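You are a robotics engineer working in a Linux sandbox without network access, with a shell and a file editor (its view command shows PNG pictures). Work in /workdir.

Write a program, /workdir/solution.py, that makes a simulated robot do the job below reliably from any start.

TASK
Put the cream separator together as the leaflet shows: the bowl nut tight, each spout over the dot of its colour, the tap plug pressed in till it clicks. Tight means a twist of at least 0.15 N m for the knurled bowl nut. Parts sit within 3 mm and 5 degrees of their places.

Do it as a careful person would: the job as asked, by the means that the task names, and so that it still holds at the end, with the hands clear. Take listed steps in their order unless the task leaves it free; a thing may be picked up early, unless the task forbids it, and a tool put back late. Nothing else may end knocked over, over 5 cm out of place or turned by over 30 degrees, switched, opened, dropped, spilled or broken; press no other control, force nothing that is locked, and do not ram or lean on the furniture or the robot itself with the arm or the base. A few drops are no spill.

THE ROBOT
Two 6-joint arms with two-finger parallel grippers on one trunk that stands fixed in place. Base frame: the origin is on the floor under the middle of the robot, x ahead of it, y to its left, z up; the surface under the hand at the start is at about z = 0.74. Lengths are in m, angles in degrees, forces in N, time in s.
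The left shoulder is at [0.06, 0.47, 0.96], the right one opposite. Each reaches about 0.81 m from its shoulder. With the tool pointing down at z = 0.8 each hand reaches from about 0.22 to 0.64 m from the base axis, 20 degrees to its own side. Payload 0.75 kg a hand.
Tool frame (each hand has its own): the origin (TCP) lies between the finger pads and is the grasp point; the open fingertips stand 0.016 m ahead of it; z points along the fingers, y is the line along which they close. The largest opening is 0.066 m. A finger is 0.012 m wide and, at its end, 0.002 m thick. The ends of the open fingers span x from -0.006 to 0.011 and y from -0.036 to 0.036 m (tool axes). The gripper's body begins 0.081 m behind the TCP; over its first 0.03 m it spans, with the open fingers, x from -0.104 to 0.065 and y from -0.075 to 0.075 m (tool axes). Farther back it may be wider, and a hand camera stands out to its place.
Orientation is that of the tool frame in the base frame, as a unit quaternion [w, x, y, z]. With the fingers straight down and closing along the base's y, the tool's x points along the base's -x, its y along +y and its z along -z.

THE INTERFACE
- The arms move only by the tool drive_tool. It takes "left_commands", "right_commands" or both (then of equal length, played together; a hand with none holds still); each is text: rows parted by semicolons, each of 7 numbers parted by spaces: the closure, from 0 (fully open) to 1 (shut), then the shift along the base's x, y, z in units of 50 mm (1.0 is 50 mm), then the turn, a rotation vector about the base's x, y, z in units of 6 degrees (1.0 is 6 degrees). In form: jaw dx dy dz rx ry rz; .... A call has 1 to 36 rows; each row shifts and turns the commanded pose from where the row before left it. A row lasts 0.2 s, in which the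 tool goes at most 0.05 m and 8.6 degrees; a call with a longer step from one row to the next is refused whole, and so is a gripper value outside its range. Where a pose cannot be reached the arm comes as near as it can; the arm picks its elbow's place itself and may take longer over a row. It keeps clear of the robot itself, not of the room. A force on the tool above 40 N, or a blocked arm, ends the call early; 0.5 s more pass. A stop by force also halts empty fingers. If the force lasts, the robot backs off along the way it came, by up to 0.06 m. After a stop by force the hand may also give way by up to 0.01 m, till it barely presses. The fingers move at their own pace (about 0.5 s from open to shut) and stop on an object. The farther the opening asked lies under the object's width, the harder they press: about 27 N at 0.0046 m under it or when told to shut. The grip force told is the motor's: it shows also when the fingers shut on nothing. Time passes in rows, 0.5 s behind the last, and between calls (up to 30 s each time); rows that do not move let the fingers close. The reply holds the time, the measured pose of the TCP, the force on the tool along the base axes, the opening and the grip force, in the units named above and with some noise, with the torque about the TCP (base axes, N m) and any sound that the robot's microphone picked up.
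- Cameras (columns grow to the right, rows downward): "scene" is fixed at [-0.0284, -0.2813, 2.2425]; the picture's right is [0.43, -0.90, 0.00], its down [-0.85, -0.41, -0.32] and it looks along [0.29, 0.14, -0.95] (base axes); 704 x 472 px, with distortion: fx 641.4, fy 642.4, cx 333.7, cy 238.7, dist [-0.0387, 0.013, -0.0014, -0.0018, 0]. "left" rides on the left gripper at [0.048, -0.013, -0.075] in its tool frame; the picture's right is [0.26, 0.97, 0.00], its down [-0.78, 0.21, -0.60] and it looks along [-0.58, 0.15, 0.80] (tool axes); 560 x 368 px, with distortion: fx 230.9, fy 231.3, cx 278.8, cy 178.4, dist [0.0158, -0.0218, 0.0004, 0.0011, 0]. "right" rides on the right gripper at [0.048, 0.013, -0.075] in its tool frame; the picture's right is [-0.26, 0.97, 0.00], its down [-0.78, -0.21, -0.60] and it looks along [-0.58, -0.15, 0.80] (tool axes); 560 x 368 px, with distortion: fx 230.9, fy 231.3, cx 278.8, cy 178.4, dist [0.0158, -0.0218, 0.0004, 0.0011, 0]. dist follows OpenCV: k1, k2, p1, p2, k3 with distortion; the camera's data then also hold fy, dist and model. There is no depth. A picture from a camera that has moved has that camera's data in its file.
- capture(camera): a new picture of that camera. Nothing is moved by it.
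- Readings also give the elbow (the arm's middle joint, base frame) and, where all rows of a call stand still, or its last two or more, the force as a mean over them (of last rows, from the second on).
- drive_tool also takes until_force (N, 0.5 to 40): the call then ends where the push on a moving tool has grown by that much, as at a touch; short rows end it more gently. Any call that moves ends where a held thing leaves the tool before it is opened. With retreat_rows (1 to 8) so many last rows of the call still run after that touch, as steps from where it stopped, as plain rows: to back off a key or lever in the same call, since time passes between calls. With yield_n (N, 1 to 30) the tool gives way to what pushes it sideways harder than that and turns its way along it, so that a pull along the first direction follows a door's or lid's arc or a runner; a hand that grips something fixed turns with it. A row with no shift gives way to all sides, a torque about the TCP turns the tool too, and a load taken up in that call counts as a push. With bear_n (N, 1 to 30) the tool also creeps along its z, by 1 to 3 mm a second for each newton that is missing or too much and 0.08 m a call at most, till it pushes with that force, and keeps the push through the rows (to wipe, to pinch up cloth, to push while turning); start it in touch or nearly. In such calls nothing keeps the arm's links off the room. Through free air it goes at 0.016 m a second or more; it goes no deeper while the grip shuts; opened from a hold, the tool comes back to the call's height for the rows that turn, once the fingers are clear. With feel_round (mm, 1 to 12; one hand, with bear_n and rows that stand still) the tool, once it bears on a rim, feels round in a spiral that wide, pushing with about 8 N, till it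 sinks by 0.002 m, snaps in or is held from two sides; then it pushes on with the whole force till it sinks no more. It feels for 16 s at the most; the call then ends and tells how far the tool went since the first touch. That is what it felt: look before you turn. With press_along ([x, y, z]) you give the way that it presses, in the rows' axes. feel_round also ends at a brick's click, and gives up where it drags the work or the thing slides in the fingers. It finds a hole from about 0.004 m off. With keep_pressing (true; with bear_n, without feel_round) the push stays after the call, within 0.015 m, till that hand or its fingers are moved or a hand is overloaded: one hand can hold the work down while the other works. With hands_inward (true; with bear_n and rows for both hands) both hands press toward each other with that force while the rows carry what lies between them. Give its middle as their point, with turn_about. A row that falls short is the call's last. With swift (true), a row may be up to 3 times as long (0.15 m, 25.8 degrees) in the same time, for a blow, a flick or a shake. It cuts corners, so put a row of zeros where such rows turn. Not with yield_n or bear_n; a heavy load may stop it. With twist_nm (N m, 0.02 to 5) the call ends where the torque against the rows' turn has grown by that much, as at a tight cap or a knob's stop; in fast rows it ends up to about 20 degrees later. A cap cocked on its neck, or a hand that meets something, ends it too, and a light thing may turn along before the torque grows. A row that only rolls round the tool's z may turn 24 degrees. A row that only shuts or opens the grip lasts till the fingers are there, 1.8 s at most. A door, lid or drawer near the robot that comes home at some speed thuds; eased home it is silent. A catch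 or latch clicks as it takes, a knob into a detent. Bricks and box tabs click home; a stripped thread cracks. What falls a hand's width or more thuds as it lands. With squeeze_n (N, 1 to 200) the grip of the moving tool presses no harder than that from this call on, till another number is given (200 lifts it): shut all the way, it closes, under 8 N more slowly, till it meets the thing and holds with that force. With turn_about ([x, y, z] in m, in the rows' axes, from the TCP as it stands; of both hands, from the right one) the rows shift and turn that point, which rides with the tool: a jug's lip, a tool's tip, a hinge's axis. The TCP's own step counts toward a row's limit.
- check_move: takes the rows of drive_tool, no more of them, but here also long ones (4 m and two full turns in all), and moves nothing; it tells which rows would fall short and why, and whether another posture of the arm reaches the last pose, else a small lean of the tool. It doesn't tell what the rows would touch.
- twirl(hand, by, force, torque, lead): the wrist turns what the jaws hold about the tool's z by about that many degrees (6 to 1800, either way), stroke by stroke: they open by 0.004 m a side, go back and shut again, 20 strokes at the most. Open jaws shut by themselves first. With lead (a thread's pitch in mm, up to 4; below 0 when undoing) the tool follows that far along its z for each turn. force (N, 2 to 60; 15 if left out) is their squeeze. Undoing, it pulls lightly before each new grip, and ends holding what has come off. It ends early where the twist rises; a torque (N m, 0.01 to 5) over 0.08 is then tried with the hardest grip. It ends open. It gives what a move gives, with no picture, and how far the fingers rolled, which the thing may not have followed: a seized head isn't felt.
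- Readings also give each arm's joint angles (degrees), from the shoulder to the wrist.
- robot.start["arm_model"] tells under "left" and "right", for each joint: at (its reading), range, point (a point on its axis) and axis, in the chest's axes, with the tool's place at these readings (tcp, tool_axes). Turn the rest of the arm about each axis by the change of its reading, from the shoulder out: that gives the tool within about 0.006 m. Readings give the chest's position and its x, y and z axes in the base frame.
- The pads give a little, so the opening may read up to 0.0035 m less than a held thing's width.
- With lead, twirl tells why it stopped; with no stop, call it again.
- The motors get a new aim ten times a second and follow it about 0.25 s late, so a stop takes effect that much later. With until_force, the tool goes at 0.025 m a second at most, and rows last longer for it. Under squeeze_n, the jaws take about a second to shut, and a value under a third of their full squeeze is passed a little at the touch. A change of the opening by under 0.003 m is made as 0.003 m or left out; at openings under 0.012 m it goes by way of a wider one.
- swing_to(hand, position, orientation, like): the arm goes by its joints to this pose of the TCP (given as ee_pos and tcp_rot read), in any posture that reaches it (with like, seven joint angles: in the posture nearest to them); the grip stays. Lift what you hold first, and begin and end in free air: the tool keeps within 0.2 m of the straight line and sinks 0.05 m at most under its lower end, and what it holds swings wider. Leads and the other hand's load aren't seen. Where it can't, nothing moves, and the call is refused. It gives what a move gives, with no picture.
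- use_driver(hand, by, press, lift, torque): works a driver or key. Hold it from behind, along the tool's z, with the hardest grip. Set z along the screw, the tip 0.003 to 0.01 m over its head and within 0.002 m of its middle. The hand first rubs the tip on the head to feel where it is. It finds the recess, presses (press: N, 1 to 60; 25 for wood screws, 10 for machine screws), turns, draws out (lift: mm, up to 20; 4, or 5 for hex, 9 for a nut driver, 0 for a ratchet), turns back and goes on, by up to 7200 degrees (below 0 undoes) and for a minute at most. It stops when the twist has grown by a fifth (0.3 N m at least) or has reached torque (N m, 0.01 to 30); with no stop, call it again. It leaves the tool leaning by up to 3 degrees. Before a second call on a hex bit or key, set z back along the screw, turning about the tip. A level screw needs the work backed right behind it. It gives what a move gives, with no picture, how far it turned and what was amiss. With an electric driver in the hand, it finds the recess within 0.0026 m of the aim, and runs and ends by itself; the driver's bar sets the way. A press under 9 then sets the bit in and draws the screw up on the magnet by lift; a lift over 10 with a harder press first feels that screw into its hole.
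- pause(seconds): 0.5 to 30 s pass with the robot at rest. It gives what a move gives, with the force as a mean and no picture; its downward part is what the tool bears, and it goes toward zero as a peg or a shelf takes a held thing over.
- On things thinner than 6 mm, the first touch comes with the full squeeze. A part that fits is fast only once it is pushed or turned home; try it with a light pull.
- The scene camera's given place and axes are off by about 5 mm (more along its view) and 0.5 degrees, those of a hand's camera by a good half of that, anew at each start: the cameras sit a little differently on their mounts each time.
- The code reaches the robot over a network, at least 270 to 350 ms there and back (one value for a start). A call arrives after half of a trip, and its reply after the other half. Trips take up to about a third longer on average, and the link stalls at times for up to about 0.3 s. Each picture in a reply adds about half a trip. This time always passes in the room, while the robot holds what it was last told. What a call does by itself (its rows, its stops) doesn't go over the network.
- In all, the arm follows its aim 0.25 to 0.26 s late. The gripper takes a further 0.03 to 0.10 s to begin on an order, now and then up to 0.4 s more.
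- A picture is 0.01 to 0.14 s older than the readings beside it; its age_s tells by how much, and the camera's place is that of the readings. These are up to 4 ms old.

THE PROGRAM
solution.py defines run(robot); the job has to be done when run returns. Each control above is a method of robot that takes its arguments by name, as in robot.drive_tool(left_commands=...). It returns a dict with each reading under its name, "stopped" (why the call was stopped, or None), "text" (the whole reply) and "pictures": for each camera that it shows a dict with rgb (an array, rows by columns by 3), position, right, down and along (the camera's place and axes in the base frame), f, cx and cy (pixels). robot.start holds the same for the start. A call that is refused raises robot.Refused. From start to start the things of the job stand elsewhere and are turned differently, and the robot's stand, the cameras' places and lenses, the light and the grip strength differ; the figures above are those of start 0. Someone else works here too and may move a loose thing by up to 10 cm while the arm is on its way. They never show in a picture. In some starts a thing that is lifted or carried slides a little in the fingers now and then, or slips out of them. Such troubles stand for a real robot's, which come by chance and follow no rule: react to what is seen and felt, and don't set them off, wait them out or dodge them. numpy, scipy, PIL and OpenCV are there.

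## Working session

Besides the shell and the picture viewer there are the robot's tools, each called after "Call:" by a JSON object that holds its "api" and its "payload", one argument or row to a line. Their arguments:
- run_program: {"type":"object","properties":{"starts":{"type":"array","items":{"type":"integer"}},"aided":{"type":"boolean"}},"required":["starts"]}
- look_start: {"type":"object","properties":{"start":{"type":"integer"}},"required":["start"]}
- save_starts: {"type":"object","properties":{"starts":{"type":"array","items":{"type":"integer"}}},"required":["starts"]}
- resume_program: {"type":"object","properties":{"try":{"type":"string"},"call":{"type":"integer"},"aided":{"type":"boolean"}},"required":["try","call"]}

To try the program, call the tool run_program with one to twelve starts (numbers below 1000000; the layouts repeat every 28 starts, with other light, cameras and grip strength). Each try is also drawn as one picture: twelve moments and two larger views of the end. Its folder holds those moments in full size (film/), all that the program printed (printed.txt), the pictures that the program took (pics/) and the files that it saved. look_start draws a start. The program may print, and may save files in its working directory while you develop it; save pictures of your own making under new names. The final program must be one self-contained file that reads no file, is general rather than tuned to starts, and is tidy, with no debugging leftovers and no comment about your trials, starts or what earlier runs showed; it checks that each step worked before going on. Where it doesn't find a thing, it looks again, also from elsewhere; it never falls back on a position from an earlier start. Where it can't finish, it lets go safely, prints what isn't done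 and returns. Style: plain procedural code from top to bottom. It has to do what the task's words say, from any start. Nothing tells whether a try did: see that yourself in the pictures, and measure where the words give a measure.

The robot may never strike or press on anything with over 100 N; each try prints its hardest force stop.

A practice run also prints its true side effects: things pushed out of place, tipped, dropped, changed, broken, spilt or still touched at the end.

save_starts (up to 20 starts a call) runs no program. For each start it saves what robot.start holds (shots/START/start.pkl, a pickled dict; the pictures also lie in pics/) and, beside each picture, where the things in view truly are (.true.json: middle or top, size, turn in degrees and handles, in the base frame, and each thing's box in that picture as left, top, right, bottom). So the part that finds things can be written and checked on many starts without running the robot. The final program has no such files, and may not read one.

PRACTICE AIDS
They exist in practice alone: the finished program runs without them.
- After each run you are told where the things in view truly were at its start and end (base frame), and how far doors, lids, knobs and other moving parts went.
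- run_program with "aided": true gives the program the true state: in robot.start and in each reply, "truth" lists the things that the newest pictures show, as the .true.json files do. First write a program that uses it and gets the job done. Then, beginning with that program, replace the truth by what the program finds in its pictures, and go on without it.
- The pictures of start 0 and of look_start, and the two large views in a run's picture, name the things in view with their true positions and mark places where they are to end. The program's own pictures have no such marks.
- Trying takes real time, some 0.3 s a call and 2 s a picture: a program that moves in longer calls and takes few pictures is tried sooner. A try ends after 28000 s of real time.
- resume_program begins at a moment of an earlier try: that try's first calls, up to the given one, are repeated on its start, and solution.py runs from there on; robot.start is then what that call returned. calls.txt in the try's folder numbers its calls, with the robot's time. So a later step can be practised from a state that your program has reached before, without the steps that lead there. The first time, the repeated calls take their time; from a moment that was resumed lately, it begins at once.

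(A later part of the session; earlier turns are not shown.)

View /workdir/tmp/m.png

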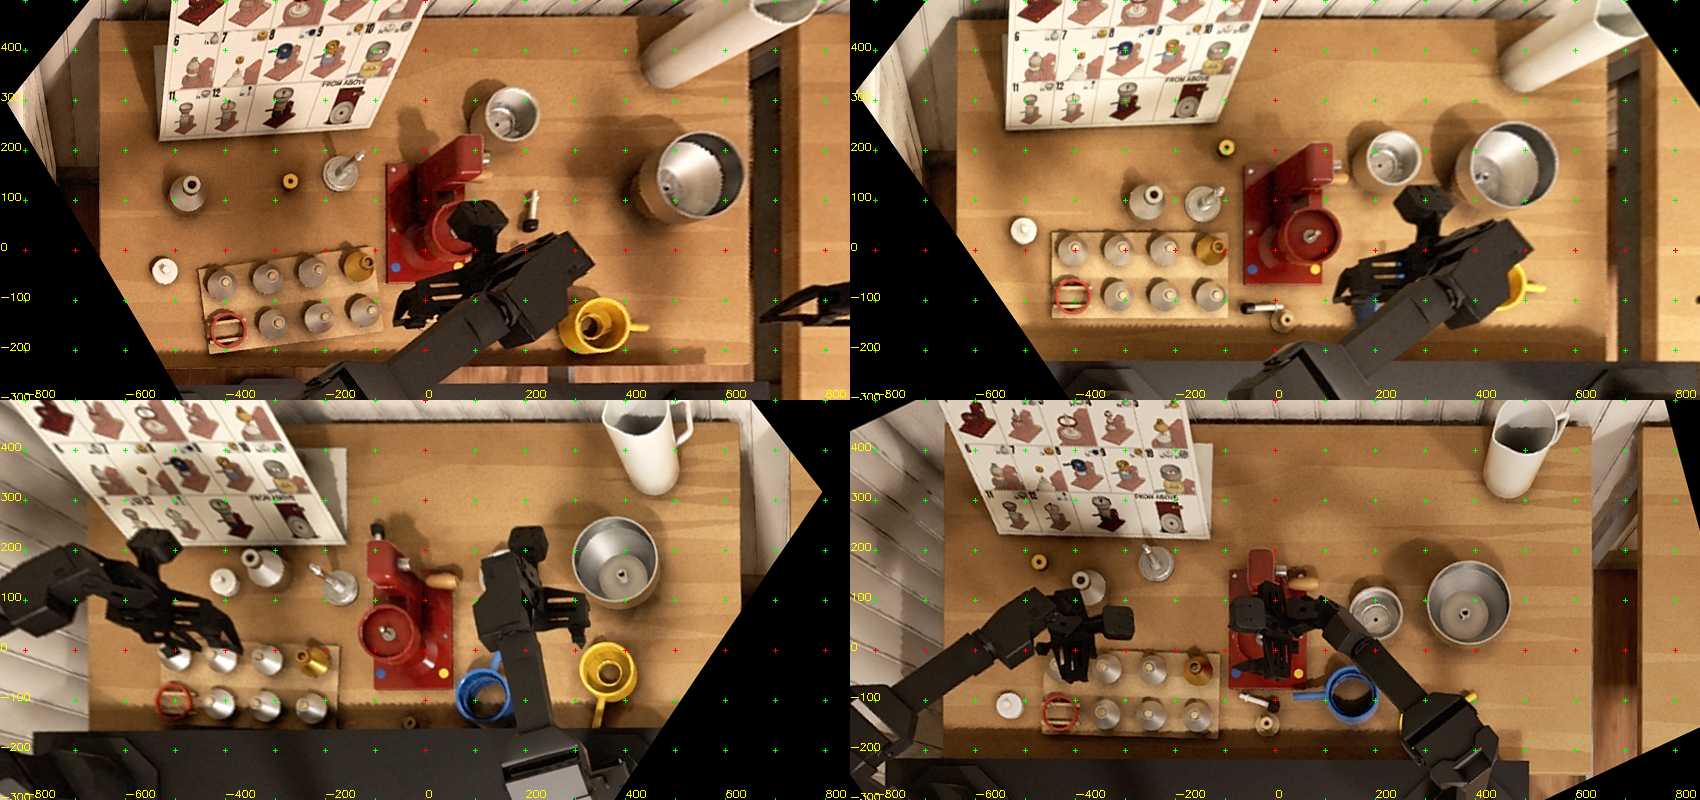

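```bash
cd /workdir && ls -la . src dev runs && cat src/a_geometry.py src/b_arm.py
```

```text
.:
total 88
drwxr-xr-x 10 agent agent  4096 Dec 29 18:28 .
drwxr-xr-x 22 root  root   4096 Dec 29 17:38 ..
drwxr-xr-x  2 agent agent  4096 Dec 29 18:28 __pycache__
drwxr-xr-x  2 agent agent  4096 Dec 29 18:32 dev
drwxr-xr-x  2 agent agent  4096 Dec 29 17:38 pics
drwxr-xr-x 12 agent agent  4096 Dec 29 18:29 runs
drwxr-xr-x 32 agent agent  4096 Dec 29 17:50 shots
-rw-r--r--  1 agent agent 42100 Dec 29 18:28 solution.py
drwxr-xr-x  2 agent agent  4096 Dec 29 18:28 src
drwxr-xr-x  3 agent agent  4096 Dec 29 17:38 start0
drwxr-xr-x  2 agent agent  4096 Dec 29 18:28 tmp

dev:
total 160
drwxr-xr-x  2 agent agent 4096 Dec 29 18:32 .
drwxr-xr-x 10 agent agent 4096 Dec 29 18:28 ..
-rw-r--r--  1 agent agent 4482 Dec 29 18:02 ba.py
-rw-r--r--  1 agent agent 7053 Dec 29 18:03 ba2.py
-rw-r--r--  1 agent agent 2256 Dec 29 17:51 base.py
-rwxr-xr-x  1 agent agent  232 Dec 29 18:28 build.sh
-rw-r--r--  1 agent agent  436 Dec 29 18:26 dbg.py
-rw-r--r--  1 agent agent  750 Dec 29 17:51 e1.py
-rw-r--r--  1 agent agent 2503 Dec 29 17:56 e2.py
-rw-r--r--  1 agent agent 1915 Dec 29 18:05 e3.py
-rw-r--r--  1 agent agent 1303 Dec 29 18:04 errfit.py
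-rw-r--r--  1 agent agent 1341 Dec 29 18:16 fing.py
-rw-r--r--  1 agent agent 4540 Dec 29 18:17 fing2.py
-rw-r--r--  1 agent agent 1402 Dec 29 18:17 fing3.py
-rw-r--r--  1 agent agent  455 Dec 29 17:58 fitbox.py
-rw-r--r--  1 agent agent 1214 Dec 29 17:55 kin.py
-rw-r--r--  1 agent agent  854 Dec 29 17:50 lay.py
-rw-r--r--  1 agent agent 1407 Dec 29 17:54 lay2.py
-rw-r--r--  1 agent agent 2117 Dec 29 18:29 lib.py
-rw-r--r--  1 agent agent  812 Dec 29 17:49 mont.py
-rw-r--r--  1 agent agent 1476 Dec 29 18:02 rect.py
-rw-r--r--  1 agent agent 1113 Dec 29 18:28 rect2.py
-rw-r--r--  1 agent agent  968 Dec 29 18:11 sysid.py
-rw-r--r--  1 agent agent  657 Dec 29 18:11 sysid2.py
-rw-r--r--  1 agent agent 1121 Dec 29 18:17 sysid3.py
-rw-r--r--  1 agent agent  567 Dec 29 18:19 t1.py
-rw-r--r--  1 agent agent  666 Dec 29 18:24 t2.py
-rw-r--r--  1 agent agent 2016 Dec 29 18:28 t3.py
-rw-r--r--  1 agent agent 2307 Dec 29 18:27 t4.py
-rw-r--r--  1 agent agent 1106 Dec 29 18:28 t5.py
-rw-r--r--  1 agent agent  694 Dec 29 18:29 t6.py
-rw-r--r--  1 agent agent  619 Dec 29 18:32 t7.py
-rw-r--r--  1 agent agent 4233 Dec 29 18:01 trk.py
-rw-r--r--  1 agent agent 2402 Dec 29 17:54 vis.py
-rw-r--r--  1 agent agent 1882 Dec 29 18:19 x1.py
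-rw-r--r--  1 agent agent  714 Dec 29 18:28 x2.py

runs:
total 48
drwxr-xr-x 12 agent agent 4096 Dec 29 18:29 .
drwxr-xr-x 10 agent agent 4096 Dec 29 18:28 ..
drwxr-xr-x  3 agent agent 4096 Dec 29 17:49 002_start1
drwxr-xr-x  4 agent agent 4096 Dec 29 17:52 004_start0
drwxr-xr-x  4 agent agent 4096 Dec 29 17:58 005_start0
drwxr-xr-x  4 agent agent 4096 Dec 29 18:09 006_start1
drwxr-xr-x  4 agent agent 4096 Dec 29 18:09 006_start2
drwxr-xr-x  4 agent agent 4096 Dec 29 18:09 006_start3
drwxr-xr-x  4 agent agent 4096 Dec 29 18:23 007_start1
drwxr-xr-x  4 agent agent 4096 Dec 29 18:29 008_start18
drwxr-xr-x  4 agent agent 4096 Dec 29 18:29 008_start2
drwxr-xr-x  4 agent agent 4096 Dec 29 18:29 008_start7

src:
total 60
drwxr-xr-x  2 agent agent  4096 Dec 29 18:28 .
drwxr-xr-x 10 agent agent  4096 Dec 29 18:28 ..
-rw-r--r--  1 agent agent  4097 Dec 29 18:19 a_geometry.py
-rw-r--r--  1 agent agent  2931 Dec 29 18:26 b_arm.py
-rw-r--r--  1 agent agent  2588 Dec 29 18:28 c_shapes.py
-rw-r--r--  1 agent agent  5212 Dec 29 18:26 d_belief.py
-rw-r--r--  1 agent agent 16182 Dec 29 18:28 e_vision.py
-rw-r--r--  1 agent agent  9940 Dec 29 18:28 f_find.py
"""Puts the cream separator together with two soft arms, guided by their hand cameras."""
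import cv2
import numpy as np

MM, DEG = 0.001, np.pi / 180
TABLE = 0.74
UP = np.array([0.0, 0.0, 1.0])
STATE = {}
ARMS = {}
THINGS = {}

# ---------------------------------------------------------------- geometry

UPPER_ARM, FOREARM, WRIST, ELBOW_BEND = 0.3059, 0.300, 0.1997, 11.2 * DEG
SIDE = {'left': 1.0, 'right': -1.0}
JOINT_LOW = np.array([-170, -95, 24, -165, 12, -168]) * DEG
JOINT_HIGH = np.array([170, 66, 165, 165, 120, 168]) * DEG


def turn(vector):
    return cv2.Rodrigues(np.asarray(vector, float))[0]


def turn_vector(R):
    skew = np.array([R[2, 1] - R[1, 2], R[0, 2] - R[2, 0], R[1, 0] - R[0, 1]]) / 2
    size = np.linalg.norm(skew)
    return skew * np.arctan2(size, (np.trace(R) - 1) / 2) / max(size, 1e-12)


def about_y(angle):
    c, s = np.cos(angle), np.sin(angle)
    return np.array([[c, 0, s], [0, 1, 0], [-s, 0, c]])


def about_z(angle):
    c, s = np.cos(angle), np.sin(angle)
    return np.array([[c, -s, 0], [s, c, 0], [0, 0, 1]])


def frame(position=(0, 0, 0), R=None):
    T = np.eye(4)
    T[:3, 3] = position
    if R is not None:
        T[:3, :3] = R
    return T


def invert(T):
    return frame(-T[:3, :3].T @ T[:3, 3], T[:3, :3].T)


def carry(T, points):
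    return np.asarray(points) @ T[:3, :3].T + T[:3, 3]


def shifted(T, shift):
    return frame(T[:3, 3] + shift, T[:3, :3])


def nudged(T, step):
    """T shifted by step[:3] and turned about its own origin by step[3:]."""
    return frame(T[:3, 3] + step[:3], turn(step[3:]) @ T[:3, :3])


def difference(A, B):
    """The step that nudges B into A."""
    return np.r_[A[:3, 3] - B[:3, 3], turn_vector(A[:3, :3] @ B[:3, :3].T)]


def cross_matrix(v):
    return np.array([[0, -v[2], v[1]], [v[2], 0, -v[0]], [-v[1], v[0], 0]])


def wrap(angle):
    return (angle + np.pi) % (2 * np.pi) - np.pi


def leaning(azimuth, tilt):
    """Tool axes with the fingers down and leaning toward the azimuth, the camera under them."""
    return about_z(azimuth) @ about_y(np.pi - tilt)


def shoulder(hand):
    return np.array([0.06, 0.47 * SIDE[hand], 0.96])


def linkage(hand, q):
    """The tool's pose at these joint angles, with each joint's axis and a point on it."""
    waist = about_z(q[0])
    fore = waist @ about_y(q[1] + q[2])
    rolled = fore @ about_z(q[3])
    R = rolled @ about_y(q[4]) @ about_z(q[5])
    root = shoulder(hand)
    elbow = root + UPPER_ARM * (waist @ about_y(q[1] + ELBOW_BEND))[:, 2]
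    wrist = elbow + FOREARM * fore[:, 2]
    axes = np.array([UP, waist[:, 1], waist[:, 1], fore[:, 2], rolled[:, 1], R[:, 2]])
    return frame(wrist + WRIST * R[:, 2], R), axes, np.array([root, root, elbow, wrist, wrist, wrist])


def forward(hand, q):
    return linkage(hand, q)[0]


def jacobian(hand, q, point):
    _, axes, pivots = linkage(hand, q)
    return np.hstack([np.cross(axes, point - pivots), axes]).T


def inverse(hand, T):
    """Joint angles for a tool pose, or None where it is out of reach."""
    wrist = T[:3, 3] - WRIST * T[:3, 2] - shoulder(hand)
    cosine = (wrist @ wrist - UPPER_ARM ** 2 - FOREARM ** 2) / (2 * UPPER_ARM * FOREARM)
    if abs(cosine) > 1:
        return None
    waist, bend = np.arctan2(wrist[1], wrist[0]), np.arccos(cosine)
    lean = np.arctan2(np.hypot(*wrist[:2]), wrist[2]) - np.arctan2(FOREARM * np.sin(bend), UPPER_ARM + FOREARM * cosine)
    M = (about_z(waist) @ about_y(lean + bend)).T @ T[:3, :3]
    return np.array([waist, lean - ELBOW_BEND, bend + ELBOW_BEND, np.arctan2(M[1, 2], M[0, 2]),
                     np.arccos(np.clip(M[2, 2], -1, 1)), np.arctan2(M[2, 1], -M[2, 0])])


def gravity_levers(hand, q):
    """How hard the arm's weight turns each joint, about 1 at full stretch."""
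    T, axes, pivots = linkage(hand, q)
    centres = np.array([pivots[2], pivots[3], carry(T, [-0.02, 0, -0.12])])
    weights = np.array([[0, 0, 0], [0.5, 0.5, 0.9], [0, 0.8, 1.6], [0, 0, 12], [0, 0, 12], [0, 0, 12]])
    arms = weights @ centres - weights.sum(1)[:, None] * pivots
    return (np.cross(arms, -UP) * axes).sum(1)


# ---------------------------------------------------------------- moving the arms

OPENING = 0.066
STICK = np.array([0.03, 0.10, 0.05, 0.08, 0.08, 0.15]) * DEG


def take_readings(reply):
    for hand, arm in ARMS.items():
        q = np.delete(reply[hand + '_joint angles'], 2) * DEG
        q[[0, 3, 5]] *= -SIDE[hand]
        tcp = forward(hand, q)[:3, 3]
        J = jacobian(hand, q, tcp)[:3]
        arm['q'] = q + J.T @ np.linalg.solve(J @ J.T + 0.03 * np.eye(3), reply[hand + '_ee_pos'] - tcp)
        arm['width'] = reply[hand + '_gripper_width']
        arm['squeeze'] = reply[hand + '_grip_force']
    STATE['reply'] = reply
    record('reply', {k: v for k, v in reply.items() if k not in ('pictures', 'truth', 'arm_model')}, {h: (a['q'], a.get('aim'), a.get('way')) for h, a in ARMS.items()})  #dbg
    return reply


def lead(hand, q, way):
    """How far each motor's aim lies from its joint while that moves this way, by sag and friction."""
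    load = gravity_levers(hand, q)
    friction = np.array([0.14, 0.40 + 0.95 * abs(load[1]), 0.42, 0.14, 0.22, 0.14])
    return (way * friction - load * [0, 1.6, 0.45, 0.3, 0.35, 0]) * DEG


def send(hand, aims, **options):
    """Plays motor aims, one row each; a step too long for a row is split."""
    arm, rows = ARMS[hand], []
    last = forward(hand, arm['aim'])
    for aim in aims:
        pose = forward(hand, aim)
        step = difference(pose, last)
        count = int(max(np.linalg.norm(step[:3]) / 0.049, np.linalg.norm(step[3:]) / (8.5 * DEG))) + 1
        row = np.r_[arm['jaw'], step[:3] / 0.05 / count, step[3:] / (6 * DEG) / count]
        rows += [' '.join('%.5f' % value for value in row)] * count
        last, arm['aim'] = pose, aim
    for first in range(0, len(rows), 36):
        reply = take_readings(STATE['robot'].drive_tool(**{hand + '_commands': '; '.join(rows[first:first + 36])}, **options))
        if reply['stopped']:
            break
    return reply


def follow(hand, path, rest=1, free=True, **options):
    """Leads the joints along a path. A move in free air also shows where the aim has drifted to."""
    arm = ARMS[hand]
    held, aim, way, aims = arm['q'], arm['aim'], arm['way'], []
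    moved = np.zeros(6, bool)
    for q in path:
        moving = np.abs(q - held) > STICK
        new_way = np.where(moving, np.sign(q - held), way)
        ahead = lead(hand, q, new_way)
        if not aims and new_way[1] != way[1]:
            aims.append(np.where(moving, held + ahead, aim))
        held, aim, way = np.where(moving, q, held), np.where(moving, q + ahead, aim), new_way
        moved |= moving
        aims.append(aim)
    arm['way'] = way
    reply = send(hand, aims + [aim] * rest, **options)
    if reply['stopped']:
        arm['way'] = np.zeros(6)
        arm['aim'] = arm['q'] + lead(hand, arm['q'], arm['way'])
    elif free:
        arm['aim'] = arm['aim'] + 0.8 * moved * (arm['q'] - held)
    return reply
```

```bash
cd /workdir && cat src/c_shapes.py src/d_belief.py
```

```text
# ---------------------------------------------------------------- the parts

def body(outline, place=None, edges=True):
    """A solid of revolution: (radius, height) corners in mm, up the outside and down the inside."""
    return {'outline': np.reshape(outline, (-1, 2)) * MM, 'place': frame() if place is None else place, 'edges': edges}


DOTS = {'blue spout': np.array([-43.3, 62.4, 7.2]) * MM, 'yellow spout': np.array([-43.3, -62.4, 7.2]) * MM}
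SHAPES = {
    'stand': [body([50, 7, 35.2, 22, 35.2, 56, 52, 67.4, 52, 96.4, 45.7, 96.4, 45.7, 76, 12.1, 76, 12.1, 88.2, 4.9, 88.2, 4.9, 109, 0, 112]),
              body([9.3, 0, 0, 0], frame(DOTS['blue spout'])), body([9.3, 0, 0, 0], frame(DOTS['yellow spout'])),
              body([36, 0, 36, 140, 0, 140], frame([0.1, 0, 0]), edges=False)],
    'base': [body([35.2, 0, 35.2, 4.7, 27.8, 4.7, 27.8, 8.9, 13, 8.9, 13, 30.4, 7.8, 30.4, 7.8, 72.4, 4.8, 75.4, 4.8, 87, 0, 87])],
    'ring': [body([29.7, 0, 35, 0, 35, 5, 29.7, 5, 29.7, 0])],
    'disc': [body([29.6, 0, 29.6, 2, 12.8, 24.3, 8.5, 24.3])],
    'top disc': [body([29.6, 0, 29.6, 2, 11.6, 24.3, 11.6, 34.3, 8.1, 34.3])],
    'hood': [body([35.3, 0, 35.3, 27.5, 16.2, 54.3, 16.2, 66, 7.8, 66])],
    'nut': [body([14.6, 0, 14.6, 13, 4.4, 13])],
    'blue spout': [body([52.1, 8.7, 52.1, 58, 45.3, 58, 45.3, 43, 42.5, 43, 42.5, 30]),
                   body([6, 54, 6, 116], frame([0, 0, 44 * MM], about_y(96 * DEG)))],
    'yellow spout': [body([52.1, 8.5, 52.1, 42, 45.4, 42, 45.4, 14, 25, 14, 25, 21, 21.5, 21, 21.5, 0]),
                     body([6, 54, 6, 116], frame([0, 0, 27 * MM], about_y(96 * DEG)))],
    'chamber': [body([52.1, 8.2, 52.1, 46, 46.3, 46, 46.3, 10.6, 30.2, 10.6, 30.2, 14.2, 27.7, 14.2, 27.7, 10.6, 3.2, 10.6])],
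    'float': [body([25, 0, 25, 10.9, 6.9, 10.9, 6.9, 26, 0, 26])],
    'tank': [body([44, 0, 80, 50, 80, 80, 76.2, 80, 76.2, 50, 47.8, 11.1, 9.9, 11.1, 9.9, 25.6, 4.5, 25.6])],
    'holder': [body([24, 0, 24, 4.6, 12, 4.6, 12, 20, 4.4, 20])],
    'plug': [body([0, 0, 4.2, 0, 4.2, 14, 7.7, 14, 7.7, 18.3, 5.2, 18.3, 5.2, 65.5, 11.3, 65.5, 11.3, 82, 0, 82])],
}

# The outline of a finger as its camera sees it, and two hulls round it: x, distance from the pad, z.
FINGER_EDGE = np.array([[-19.16, 5.12, -35.02], [-1.15, 0.15, 15.09], [8.54, 0.63, 16.58], [16.7, 19.3, -24.86]]) * MM
FINGER_HULLS = [np.array([[-1.2, 0.1, 15.1], [8.5, 0.6, 16.6], [-30, 8.1, -65], [20.8, 28.6, -45.6], [-30, 33, -65]]) * MM,
                np.array([[16, 23, -36], [23, 32, -39], [35, 5, -59], [32, 18, -78], [-19, 31, -70], [-30, 8.1, -65]]) * MM]


# ---------------------------------------------------------------- what is known, as one Kalman filter

# An arm's errors: joint offsets, their wander with posture, sag, the camera's mount, the shoulder's place.
OFFSET, WANDER, SAG, MOUNT, ROOT = slice(0, 6), slice(6, 12), slice(12, 16), slice(16, 22), slice(22, 25)
ARM_SPREAD = np.r_[np.array([0.8, 0.8, 0.8, 2.5, 3, 3]) * DEG, np.array([0.08, 0.08, 0.1, 0.15, 0.15, 0.15]) * DEG,
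                   np.full(4, 0.4 * DEG), np.full(3, 3 * MM), np.full(3, 0.2 * DEG), np.full(3, 1 * MM)]


def new_slot(spread):
    old = STATE['P']
    STATE['P'] = np.pad(old, (0, len(spread)))
    STATE['P'][len(old):, len(old):] = np.diag(np.square(spread))
    return np.arange(len(old), len(old) + len(spread))


def spread_of(sideways, upward, tilt, yaw=0.0):
    return np.array([sideways * MM, sideways * MM, upward * MM, tilt * DEG, tilt * DEG, yaw * DEG])


def believe(name, T, spread, parent=None, kind=None):
    """Sets a thing's pose afresh, in the room or relative to a hand or to another thing."""
    if name not in THINGS:
        THINGS[name] = {'kind': kind or name, 'slot': new_slot(spread)}
    slot = THINGS[name]['slot']
    THINGS[name].update(T=T, parent=parent, lost=False)
    STATE['P'][slot] = 0
    STATE['P'][:, slot] = 0
    STATE['P'][np.ix_(slot, slot)] = np.diag(np.square(spread)) if np.ndim(spread) == 1 else spread


def joint_errors(hand, q):
    errors = ARMS[hand]['errors']
    return errors[OFFSET] + errors[WANDER] + np.r_[0, errors[SAG], 0] * gravity_levers(hand, q)


def tool_pose(hand, q=None):
    """Where the tool truly is at these readings."""
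    q = ARMS[hand]['q'] if q is None else q
    return shifted(forward(hand, q + joint_errors(hand, q)), ARMS[hand]['errors'][ROOT])


def readings_for(hand, T):
    """The joint readings at which the tool truly has this pose, or None."""
    true = inverse(hand, shifted(T, -ARMS[hand]['errors'][ROOT]))
    return None if true is None else true - joint_errors(hand, true - ARMS[hand]['errors'][OFFSET])


def camera_mount(hand):
    return nudged(ARMS[hand]['mount'], ARMS[hand]['errors'][MOUNT])


def camera_pose(view):
    return tool_pose(view['hand'], view['q']) @ camera_mount(view['hand'])


def pose_of(name, view=None):
    """The pose of a thing or a hand in the room, now or when the picture was taken."""
    if name is None:
        return frame()
    if name in ARMS:
        return tool_pose(name, view['q'] if view and view['hand'] == name else None)
    return pose_of(THINGS[name]['parent'], view) @ THINGS[name]['T']


def step_twists(R, centre):
    """Twists about the room's origin for shifts along the axes R and turns about them through a centre."""
    return np.block([[R, cross_matrix(centre) @ R], [np.zeros((3, 3)), R]])


def twists(name, view):
    """How each number in the filter moves a thing or a hand."""
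    out = np.zeros((6, len(STATE['P'])))
    if name in ARMS:
        q, slot = view['q'] if view['hand'] == name else ARMS[name]['q'], ARMS[name]['slot']
        _, axes, pivots = linkage(name, q + joint_errors(name, q))
        joints = np.hstack([np.cross(pivots, axes), axes]).T
        out[:, slot[OFFSET]] = out[:, slot[WANDER]] = joints
        out[:, slot[SAG]] = (joints * gravity_levers(name, q))[:, 1:5]
        out[:3, slot[ROOT]] = np.eye(3)
    elif name is not None:
        parent = THINGS[name]['parent']
        out = twists(parent, view)
        out[:, THINGS[name]['slot']] = step_twists(pose_of(parent, view)[:3, :3], pose_of(name, view)[:3, 3])
    return out


def predict(view, name):
    """The pose of a thing or a hand in the camera's frame, and how the filter's numbers nudge it."""
    hand, camera, T = view['hand'], camera_pose(view), pose_of(name, view)
    relative = twists(name, view) - twists(hand, view)
    relative[:, ARMS[hand]['slot'][MOUNT]] -= step_twists(tool_pose(hand, view['q'])[:3, :3], camera[:3, 3])
    return invert(camera) @ T, np.linalg.solve(step_twists(camera[:3, :3], T[:3, 3]), relative)


def correct(step):
    for arm in ARMS.values():
        arm['errors'] = arm['errors'] + step[arm['slot']]
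    for thing in THINGS.values():
        thing['T'] = nudged(thing['T'], step[thing['slot']])


def absorb(view, name, fit):
    """Updates the filter with a pose fitted in a picture."""
    P, H, total = STATE['P'], fit['information'], np.zeros(len(STATE['P']))
    for _ in range(3):
        T, A = predict(view, name)
        gain = P @ A.T @ np.linalg.inv(np.eye(6) + H @ A @ P @ A.T)
        step = gain @ (fit['pull'] + H @ (difference(fit['T'], T) + A @ total)) - total
        correct(step)
        total += step
        if np.abs(step).max() < 0.003:
            break
    P = P - gain @ H @ A @ P
    STATE['P'] = (P + P.T) / 2


def let_wander(hand, q):
    """The part of an arm's error that goes with its posture is forgotten as the arm moves."""
    arm = ARMS[hand]
    kept = np.exp(-np.linalg.norm(q - arm['seen_at']) / (50 * DEG) - 0.03)
    slot = arm['slot'][WANDER]
    arm['errors'][WANDER] *= kept
    STATE['P'][slot] *= kept
    STATE['P'][:, slot] *= kept
    STATE['P'][slot, slot] += (1 - kept ** 2) * ARM_SPREAD[WANDER] ** 2
    arm['seen_at'] = q
```

```bash
cd /workdir && cat src/e_vision.py
```

```text
# ---------------------------------------------------------------- seeing

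BINS = 8


def given_camera(picture):
    u, _, v = np.linalg.svd(np.array([picture['right'], picture['down'], picture['along']], float).T)
    return frame(picture['position'], u @ v)


def project(view, points):
    """Pixels of points that are given in the camera's frame."""
    xy = points[..., :2] / np.maximum(points[..., 2:], 0.003)
    x, y = xy[..., 0], xy[..., 1]
    k1, k2, p1, p2 = view['dist'][:4]
    r2 = np.minimum(x * x + y * y, 2.5)
    radial = 1 + k1 * r2 + k2 * r2 * r2
    bent = np.stack([x * radial + 2 * p1 * x * y + p2 * (r2 + 2 * x * x), y * radial + p1 * (r2 + 2 * y * y) + 2 * p2 * x * y], -1)
    return bent * view['focal'] + view['centre']


def edge_pixels(view, T, points, tangents):
    at = project(view, carry(T, points))
    along = project(view, carry(T, points + 1e-4 * tangents)) - at
    along /= np.linalg.norm(along, axis=1, keepdims=True) + 1e-12
    return at, np.c_[-along[:, 1], along[:, 0]]


def pixel_values(image, at):
    """Values at whole pixels, zero outside the picture."""
    columns, rows = np.rint(at).astype(int).T
    inside = (columns >= 0) & (rows >= 0) & (columns < image.shape[1]) & (rows < image.shape[0])
    return (image[rows * inside, columns * inside].T * inside).T


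def clear_of_fingers(view):
    clear = np.zeros(view['image'].shape[:2], np.uint8)
    clear[5:-5, 5:-5] = 1
    tool = invert(camera_mount(view['hand']))
    for side in (1, -1):
        for hull in FINGER_HULLS:
            corners = project(view, carry(tool, (hull + [0, view['width'] / 2, 0]) * [1, side, 1]))
            cv2.fillConvexPoly(clear, cv2.convexHull(np.rint(corners).astype(np.int32)), 0)
    return cv2.erode(clear, np.ones((7, 7)))


def make_view(hand, picture):
    image = cv2.GaussianBlur(16 * np.sqrt(picture['rgb'].astype(np.float32) + 8), (0, 0), 0.7)
    view = {'hand': hand, 'rgb': picture['rgb'], 'image': image, 'width': ARMS[hand]['width'], 'dist': picture['dist'],
            'focal': np.array([picture['f'], picture['fy']]), 'centre': np.array([picture['cx'], picture['cy']])}
    q = inverse(hand, given_camera(picture) @ invert(ARMS[hand]['mount']))
    view['q'] = ARMS[hand]['q'] if q is None else q
    let_wander(hand, view['q'])
    view['clear'] = clear_of_fingers(view)
    return view


def photograph(hand):
    picture = STATE['robot'].capture(camera=hand)['pictures'][hand]
    record_picture(hand, picture)  #dbg
    return make_view(hand, picture)


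def edge_maps(view):
    """For each direction of an edge's normal, how much more edge lies at a pixel than round about."""
    if 'maps' not in view:
        gx, gy = (cv2.Sobel(view['image'], cv2.CV_32F, *order, scale=1 / 8) for order in ((1, 0), (0, 1)))
        cosine, sine = (gx * gx - gy * gy).mean(2), 2 * (gx * gy).mean(2)
        size = np.hypot(cosine, sine) + 1e-6
        strength = size / (size + 9) * view['clear']
        view['maps'] = []
        for angle in np.arange(BINS, dtype=np.float32) * 2 * np.pi / BINS:
            response = strength * np.maximum((cosine * np.cos(angle) + sine * np.sin(angle)) / size, 0) ** 2
            view['maps'].append(cv2.GaussianBlur(response, (0, 0), 0.8) - 0.8 * cv2.GaussianBlur(response, (0, 0), 4))
    return view['maps']


def hidden(points, eye, outline):
    """Which points have a solid of revolution between them and the eye, all in that solid's frame."""
    rays = eye - points
    length = np.linalg.norm(rays, axis=1, keepdims=True)
    (x, y, z), (u, v, w) = points.T[..., None], (rays / length).T[..., None]
    (r0, z0), (r1, z1) = outline[:-1].T, outline[1:].T
    flat = np.abs(z1 - z0) < 1e-6
    slope = (r1 - r0) / np.where(flat, 1, z1 - z0)
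    radius = r0 + slope * (z - z0)
    a, b, c = u * u + v * v - (slope * w) ** 2, x * u + y * v - radius * slope * w, x * x + y * y - radius ** 2
    with np.errstate(all='ignore'):
        t = (z0 - z) / w
        reach = np.hypot(x + t * u, y + t * v)
        hit = flat & (t > 1e-4) & (t < length) & ((reach - r0) * (reach - r1) <= 0)
        root = np.sqrt(b * b - a * c)
        for t in ((-b - root) / a, (-b + root) / a):
            part = (z + t * w - z0) / (z1 - z0)
            hit |= ~flat & (t > 1e-4) & (t < length) & (part >= 0) & (part <= 1)
    return hit.any(1)


def body_edges(outline, eye, spacing):
    """Points on a solid's corner circles and flanks, their tangents and the way out of the solid."""
    sides = np.diff(outline, axis=0)
    outward = sides[:, ::-1] * [1, -1] / np.linalg.norm(sides, axis=1, keepdims=True)
    corner_way = np.r_[outward[:1], outward] + np.r_[outward, outward[-1:]]
    rows = []
    for corner, way in zip(outline, corner_way):
        count = max(10, int(2 * np.pi * corner[0] / spacing)) if corner[0] > 0 else 0
        rows.append(np.c_[np.arange(count) * 2 * np.pi / max(count, 1), np.tile(np.r_[corner, way, 1, 0, 0], (count, 1))])
    for corner, side, way in zip(outline, sides, outward):
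        if abs(side[1]) > 3 * MM:
            cosine = (corner[0] + side[0] / side[1] * (eye[2] - corner[1])) / np.hypot(eye[0], eye[1])
            count = max(1, int(np.hypot(*side) / spacing)) if abs(cosine) < 0.97 else 0
            for sign in (1, -1):
                angle = np.arctan2(eye[1], eye[0]) + sign * np.arccos(np.clip(cosine, -1, 1))
                along = corner + side * ((np.arange(count) + 0.5) / max(count, 1))[:, None]
                rows.append(np.c_[np.full(count, angle), along, np.tile(np.r_[way, 0, side / np.hypot(*side)], (count, 1))])
    angle, r, z, out_r, out_z, round_, along_r, along_z = np.concatenate(rows).T
    c, s = np.cos(angle), np.sin(angle)
    return np.c_[r * c, r * s, z], np.c_[along_r * c - round_ * s, along_r * s + round_ * c, along_z], np.c_[out_r * c, out_r * s, out_z]


def blocked(kind, T, points):
    """Which points, in the camera's frame, lie behind a thing of this kind at the pose T."""
    out = np.zeros(len(points), bool)
    for solid in SHAPES[kind]:
        back = invert(T @ solid['place'])
        out |= hidden(carry(back, points), back[:3, 3], solid['outline'])
    return out


def visible_edges(view, kind, T, pitch=4.0, solids=None):
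    """Edge points and tangents, in its own frame, that a thing at the pose T turns to the camera."""
    found = []
    for solid in SHAPES[kind][:solids]:
        if solid['edges']:
            eye = invert(T @ solid['place'])[:3, 3]
            spacing = pitch * np.linalg.norm(eye - solid['outline'][:, 1].mean() * UP) / view['focal'][0]
            points, tangents, outward = body_edges(solid['outline'], eye, spacing)
            R = solid['place'][:3, :3]
            found.append(np.c_[carry(solid['place'], points), tangents @ R.T, outward @ R.T])
    points, tangents, outward = np.hsplit(np.concatenate(found), 3)
    seen = ~blocked(kind, T, carry(T, points + 0.2 * MM * outward))
    return points[seen], tangents[seen]


def uncovered(view, name, points):
    """Which points, in the camera's frame, are in the picture and hidden by no finger and no other thing."""
    free = (pixel_values(view['clear'], project(view, points)) > 0) & (points[:, 2] > 0.02)
    room = invert(camera_pose(view))
    for other, thing in THINGS.items():
        if other != name and not thing['lost'] and free.any():
            T = room @ pose_of(other, view)
            rays = points[free]
            nearest = rays * np.clip(rays @ T[:3, 3] / (rays * rays).sum(1), 0, 1)[:, None]
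            if np.linalg.norm(nearest - T[:3, 3], axis=1).min() < REACH[thing['kind']]:
                free[free] = ~blocked(thing['kind'], T, rays * (1 - 1.5 * MM / np.linalg.norm(rays, axis=1, keepdims=True)))
    return free


REACH = {kind: max(np.linalg.norm(solid['place'][:3, 3]) + np.hypot(*solid['outline'].T).max() for solid in solids)
         for kind, solids in SHAPES.items()}


def sum_over_shifts(images, at, reach):
    """For each shift of the points by up to reach pixels, the sum of each one's image at its place."""
    total = np.zeros((2 * reach + 1, 2 * reach + 1), np.float32)
    for image, (column, row) in zip(images, np.rint(at).astype(int) - reach):
        patch = image[max(row, 0):max(row + 2 * reach + 1, 0), max(column, 0):max(column + 2 * reach + 1, 0)]
        total[max(-row, 0):max(-row, 0) + patch.shape[0], max(-column, 0):max(-column, 0) + patch.shape[1]] += patch
    return total


def match_scores(view, at, normals, reach):
    maps = edge_maps(view)
    bins = np.rint(np.arctan2(normals[:, 1], normals[:, 0]) / np.pi * BINS).astype(int) % BINS
    seen = sum_over_shifts([view['clear']] * len(at), at, reach)
    return sum_over_shifts([maps[k] for k in bins], at, reach) / np.maximum(seen, 0.7 * len(at))


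def nearest_edges(view, at, normals, reach):
    """How far along each normal the likeliest edge lies, and its strength (zero where there is none)."""
    steps = np.arange(-reach - 1, reach + 1.01, 0.5)
    lanes = []
    for aside in (-1.2, 0, 1.2):
        grid = ((at + aside * normals[:, ::-1] * [1, -1])[:, None] + steps[:, None] * normals[:, None]).astype(np.float32)
        lanes.append(cv2.remap(view['image'], grid[..., 0], grid[..., 1], cv2.INTER_CUBIC, borderMode=cv2.BORDER_REPLICATE))
    section = sum(lanes) / 3
    slope = np.linalg.norm(section[:, 2:] - section[:, :-2], axis=2) / np.sqrt(3)
    inner = slope[:, 1:-1]
    merit = (inner >= slope[:, :-2]) * (inner > slope[:, 2:]) * (inner > 2) * np.sqrt(inner) * np.exp(-(steps[2:-2] / reach) ** 2)
    rows, best = np.arange(len(at)), merit.argmax(1)
    before, peak, after = slope[rows, best], slope[rows, best + 1], slope[rows, best + 2]
    offset = steps[best + 2] + 0.25 * (before - after) / np.minimum(before - 2 * peak + after, -1e-6)
    return offset, peak * (merit.max(1) > 0)


def pixel_rates(view, T, points, normals):
    """How a nudge of the pose T moves each point along its normal in the picture."""
    P = carry(T, points)
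    scaled = normals * view['focal'] / P[:, 2:]
    rate = np.c_[scaled, -(scaled * P[:, :2]).sum(1) / P[:, 2]]
    return np.c_[rate, np.cross(P - T[:3, 3], rate)]


def pull_to_edges(view, fit, points, targets, normals, weights, tolerance):
    """Moves the fitted pose so that the points meet their targets, as far as its prior lets it."""
    weights = weights * 25 / (25 + weights.sum()) / 0.3 ** 2
    for _ in range(3):
        misses = ((targets - project(view, carry(fit['T'], points))) * normals).sum(1)
        J = pixel_rates(view, fit['T'], points, normals)
        weighted = J.T * weights / (1 + (misses / tolerance) ** 2)
        H, away = weighted @ J, difference(fit['T'], fit['prior'])
        balance = np.linalg.solve(np.eye(6) + H @ fit['C'], weighted @ misses + H @ away)
        fit.update(T=nudged(fit['T'], fit['C'] @ balance - away), information=H, pull=balance, surprise=balance @ fit['C'] @ balance)


def coarse_match(view, fit, points, tangents, limit):
    """Slides and scales the edges over the picture as far as the pose is in doubt."""
    at, normals = edge_pixels(view, fit['T'], points, tangents)
    middle, centre = at.mean(0), points.mean(0)
    radial = (at - middle) / np.maximum(np.linalg.norm(at - middle, axis=1, keepdims=True), 1e-6)
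    slide = pixel_rates(view, fit['T'], np.array([centre, centre]), np.eye(2))
    slide = slide @ fit['C'] @ slide.T + np.eye(2)
    size = np.linalg.norm(at - middle, axis=1).mean()
    grow = pixel_rates(view, fit['T'], points, radial).mean(0) - pixel_rates(view, fit['T'], centre[None], radial.mean(0)[None])[0]
    steps = min(int(2.5 * np.sqrt(grow @ fit['C'] @ grow) / 1.5), 4)
    reach = int(min(3.5 * np.sqrt(slide.diagonal().max()), limit))
    shifts = np.stack(np.meshgrid(*[np.arange(-reach, reach + 1)] * 2), -1)
    unlikely = 0.004 * ((shifts @ np.linalg.inv(slide)) * shifts).sum(2)
    best = None
    for step in range(-steps, steps + 1):
        scaled = middle + (at - middle) * (1 + 1.5 * step / size)
        scores = match_scores(view, scaled, normals, reach) - unlikely
        if best is None or scores.max() > best[0]:
            best = scores.max(), scaled + shifts.reshape(-1, 2)[scores.argmax()]
    pull_to_edges(view, fit, np.r_[points, points], np.r_[best[1], best[1]], np.repeat(np.eye(2), len(at), 0), np.full(2 * len(at), 0.01), 1e3)


def fit_pose(view, name, edges=None, limit=60):
    """Fits a thing to the picture near where it is believed to be; None if too little of it shows."""
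    T, A = predict(view, name)
    fit = {'T': T, 'prior': T, 'C': A @ STATE['P'] @ A.T}
    for reach in (None, 3, 2, 1.5):
        if edges is not None:
            points, tangents = edges
        elif reach in (None, 3):
            points, tangents = visible_edges(view, THINGS[name]['kind'], fit['T'])
            free = uncovered(view, name, carry(fit['T'], points))
            points, tangents, fit['shown'] = points[free], tangents[free], free.mean() if len(free) else 0
        if len(points) < 12:
            return None
        if reach is None:
            coarse_match(view, fit, points, tangents, limit)
            continue
        at, normals = edge_pixels(view, fit['T'], points, tangents)
        offsets, strength = nearest_edges(view, at, normals, reach)
        pull_to_edges(view, fit, points, at + offsets[:, None] * normals, normals, np.minimum(strength / 8, 1), 0.15 * reach + 0.2)
    at, normals = edge_pixels(view, fit['T'], points, tangents)
    offsets, strength = nearest_edges(view, at, normals, 1.5)
    fit['quality'] = np.mean(np.minimum(strength / 5, 1) * np.exp(-(offsets / 0.9) ** 2))
    fit['count'] = len(points)
    fit['drawn'] = at, np.minimum(strength / 5, 1) * np.exp(-(offsets / 0.9) ** 2)  #dbg
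    return fit


def finger_edges(width):
    points, tangents = [], []
    for side in (1, -1):
        corners = (FINGER_EDGE + [0, width / 2, 0]) * [1, side, 1]
        for a, b, parts in zip(corners, corners[1:], (np.linspace(0.2, 0.95, 24), np.linspace(0.25, 0.75, 8), np.linspace(0.05, 0.8, 24))):
            points += [a + part * (b - a) for part in parts]
            tangents += [(b - a) / np.linalg.norm(b - a)] * len(parts)
    return np.array(points), np.array(tangents)


def calibrate_mount(view):
    """Finds how the camera sits on the hand from the outline of the open fingers."""
    view['clear'] = np.ones_like(view['clear'])
    fit = fit_pose(view, view['hand'], finger_edges(view['width']))
    view.pop('maps', None)
    if fit['quality'] > 0.7:
        absorb(view, view['hand'], dict(fit, information=4 * fit['information']))
    view['clear'] = clear_of_fingers(view)
    record('mount', view['hand'], fit['quality'])  #dbg
    return fit['quality'] > 0.7


def start_up(robot):
    STATE.update(robot=robot, P=np.zeros((0, 0)))
    THINGS.clear()
    for hand in SIDE:
        ARMS[hand] = {'jaw': 0.0, 'way': np.zeros(6), 'errors': np.zeros(len(ARM_SPREAD)), 'slot': new_slot(ARM_SPREAD)}
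    take_readings(robot.start)
    for hand, arm in ARMS.items():
        arm['aim'] = arm['q'] + lead(hand, arm['q'], arm['way'])
        arm['seen_at'] = arm['q']
        arm['mount'] = invert(forward(hand, arm['q'])) @ given_camera(robot.start['pictures'][hand])


def surface_points(kind, T):
    """Points on the side of a thing that faces the camera, in the camera's frame."""
    solid = SHAPES[kind][0]
    outline, eye = solid['outline'], invert(T)[:3, 3]
    angles = np.arange(12) * np.pi / 6
    points = []
    for corner, side in zip(outline, np.diff(outline, axis=0)):
        length = np.hypot(*side)
        count = max(1, round(length / (0.3 * outline[:, 0].max())))
        for r, z in corner + side * ((np.arange(count) + 0.5) / count)[:, None]:
            outward = np.c_[np.cos(angles) * side[1], np.sin(angles) * side[1], np.full(12, -side[0])] / length
            ring = np.c_[r * np.cos(angles), r * np.sin(angles), np.full(12, z)] + 0.2 * MM * outward
            facing = ((eye - ring) * outward).sum(1) / np.linalg.norm(eye - ring, axis=1)
            points.append(ring[facing * length * r > 0.02 * outline[:, 0].max() ** 2])
    points = carry(T, np.concatenate(points))
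    return points[~blocked(kind, T, points)]
```

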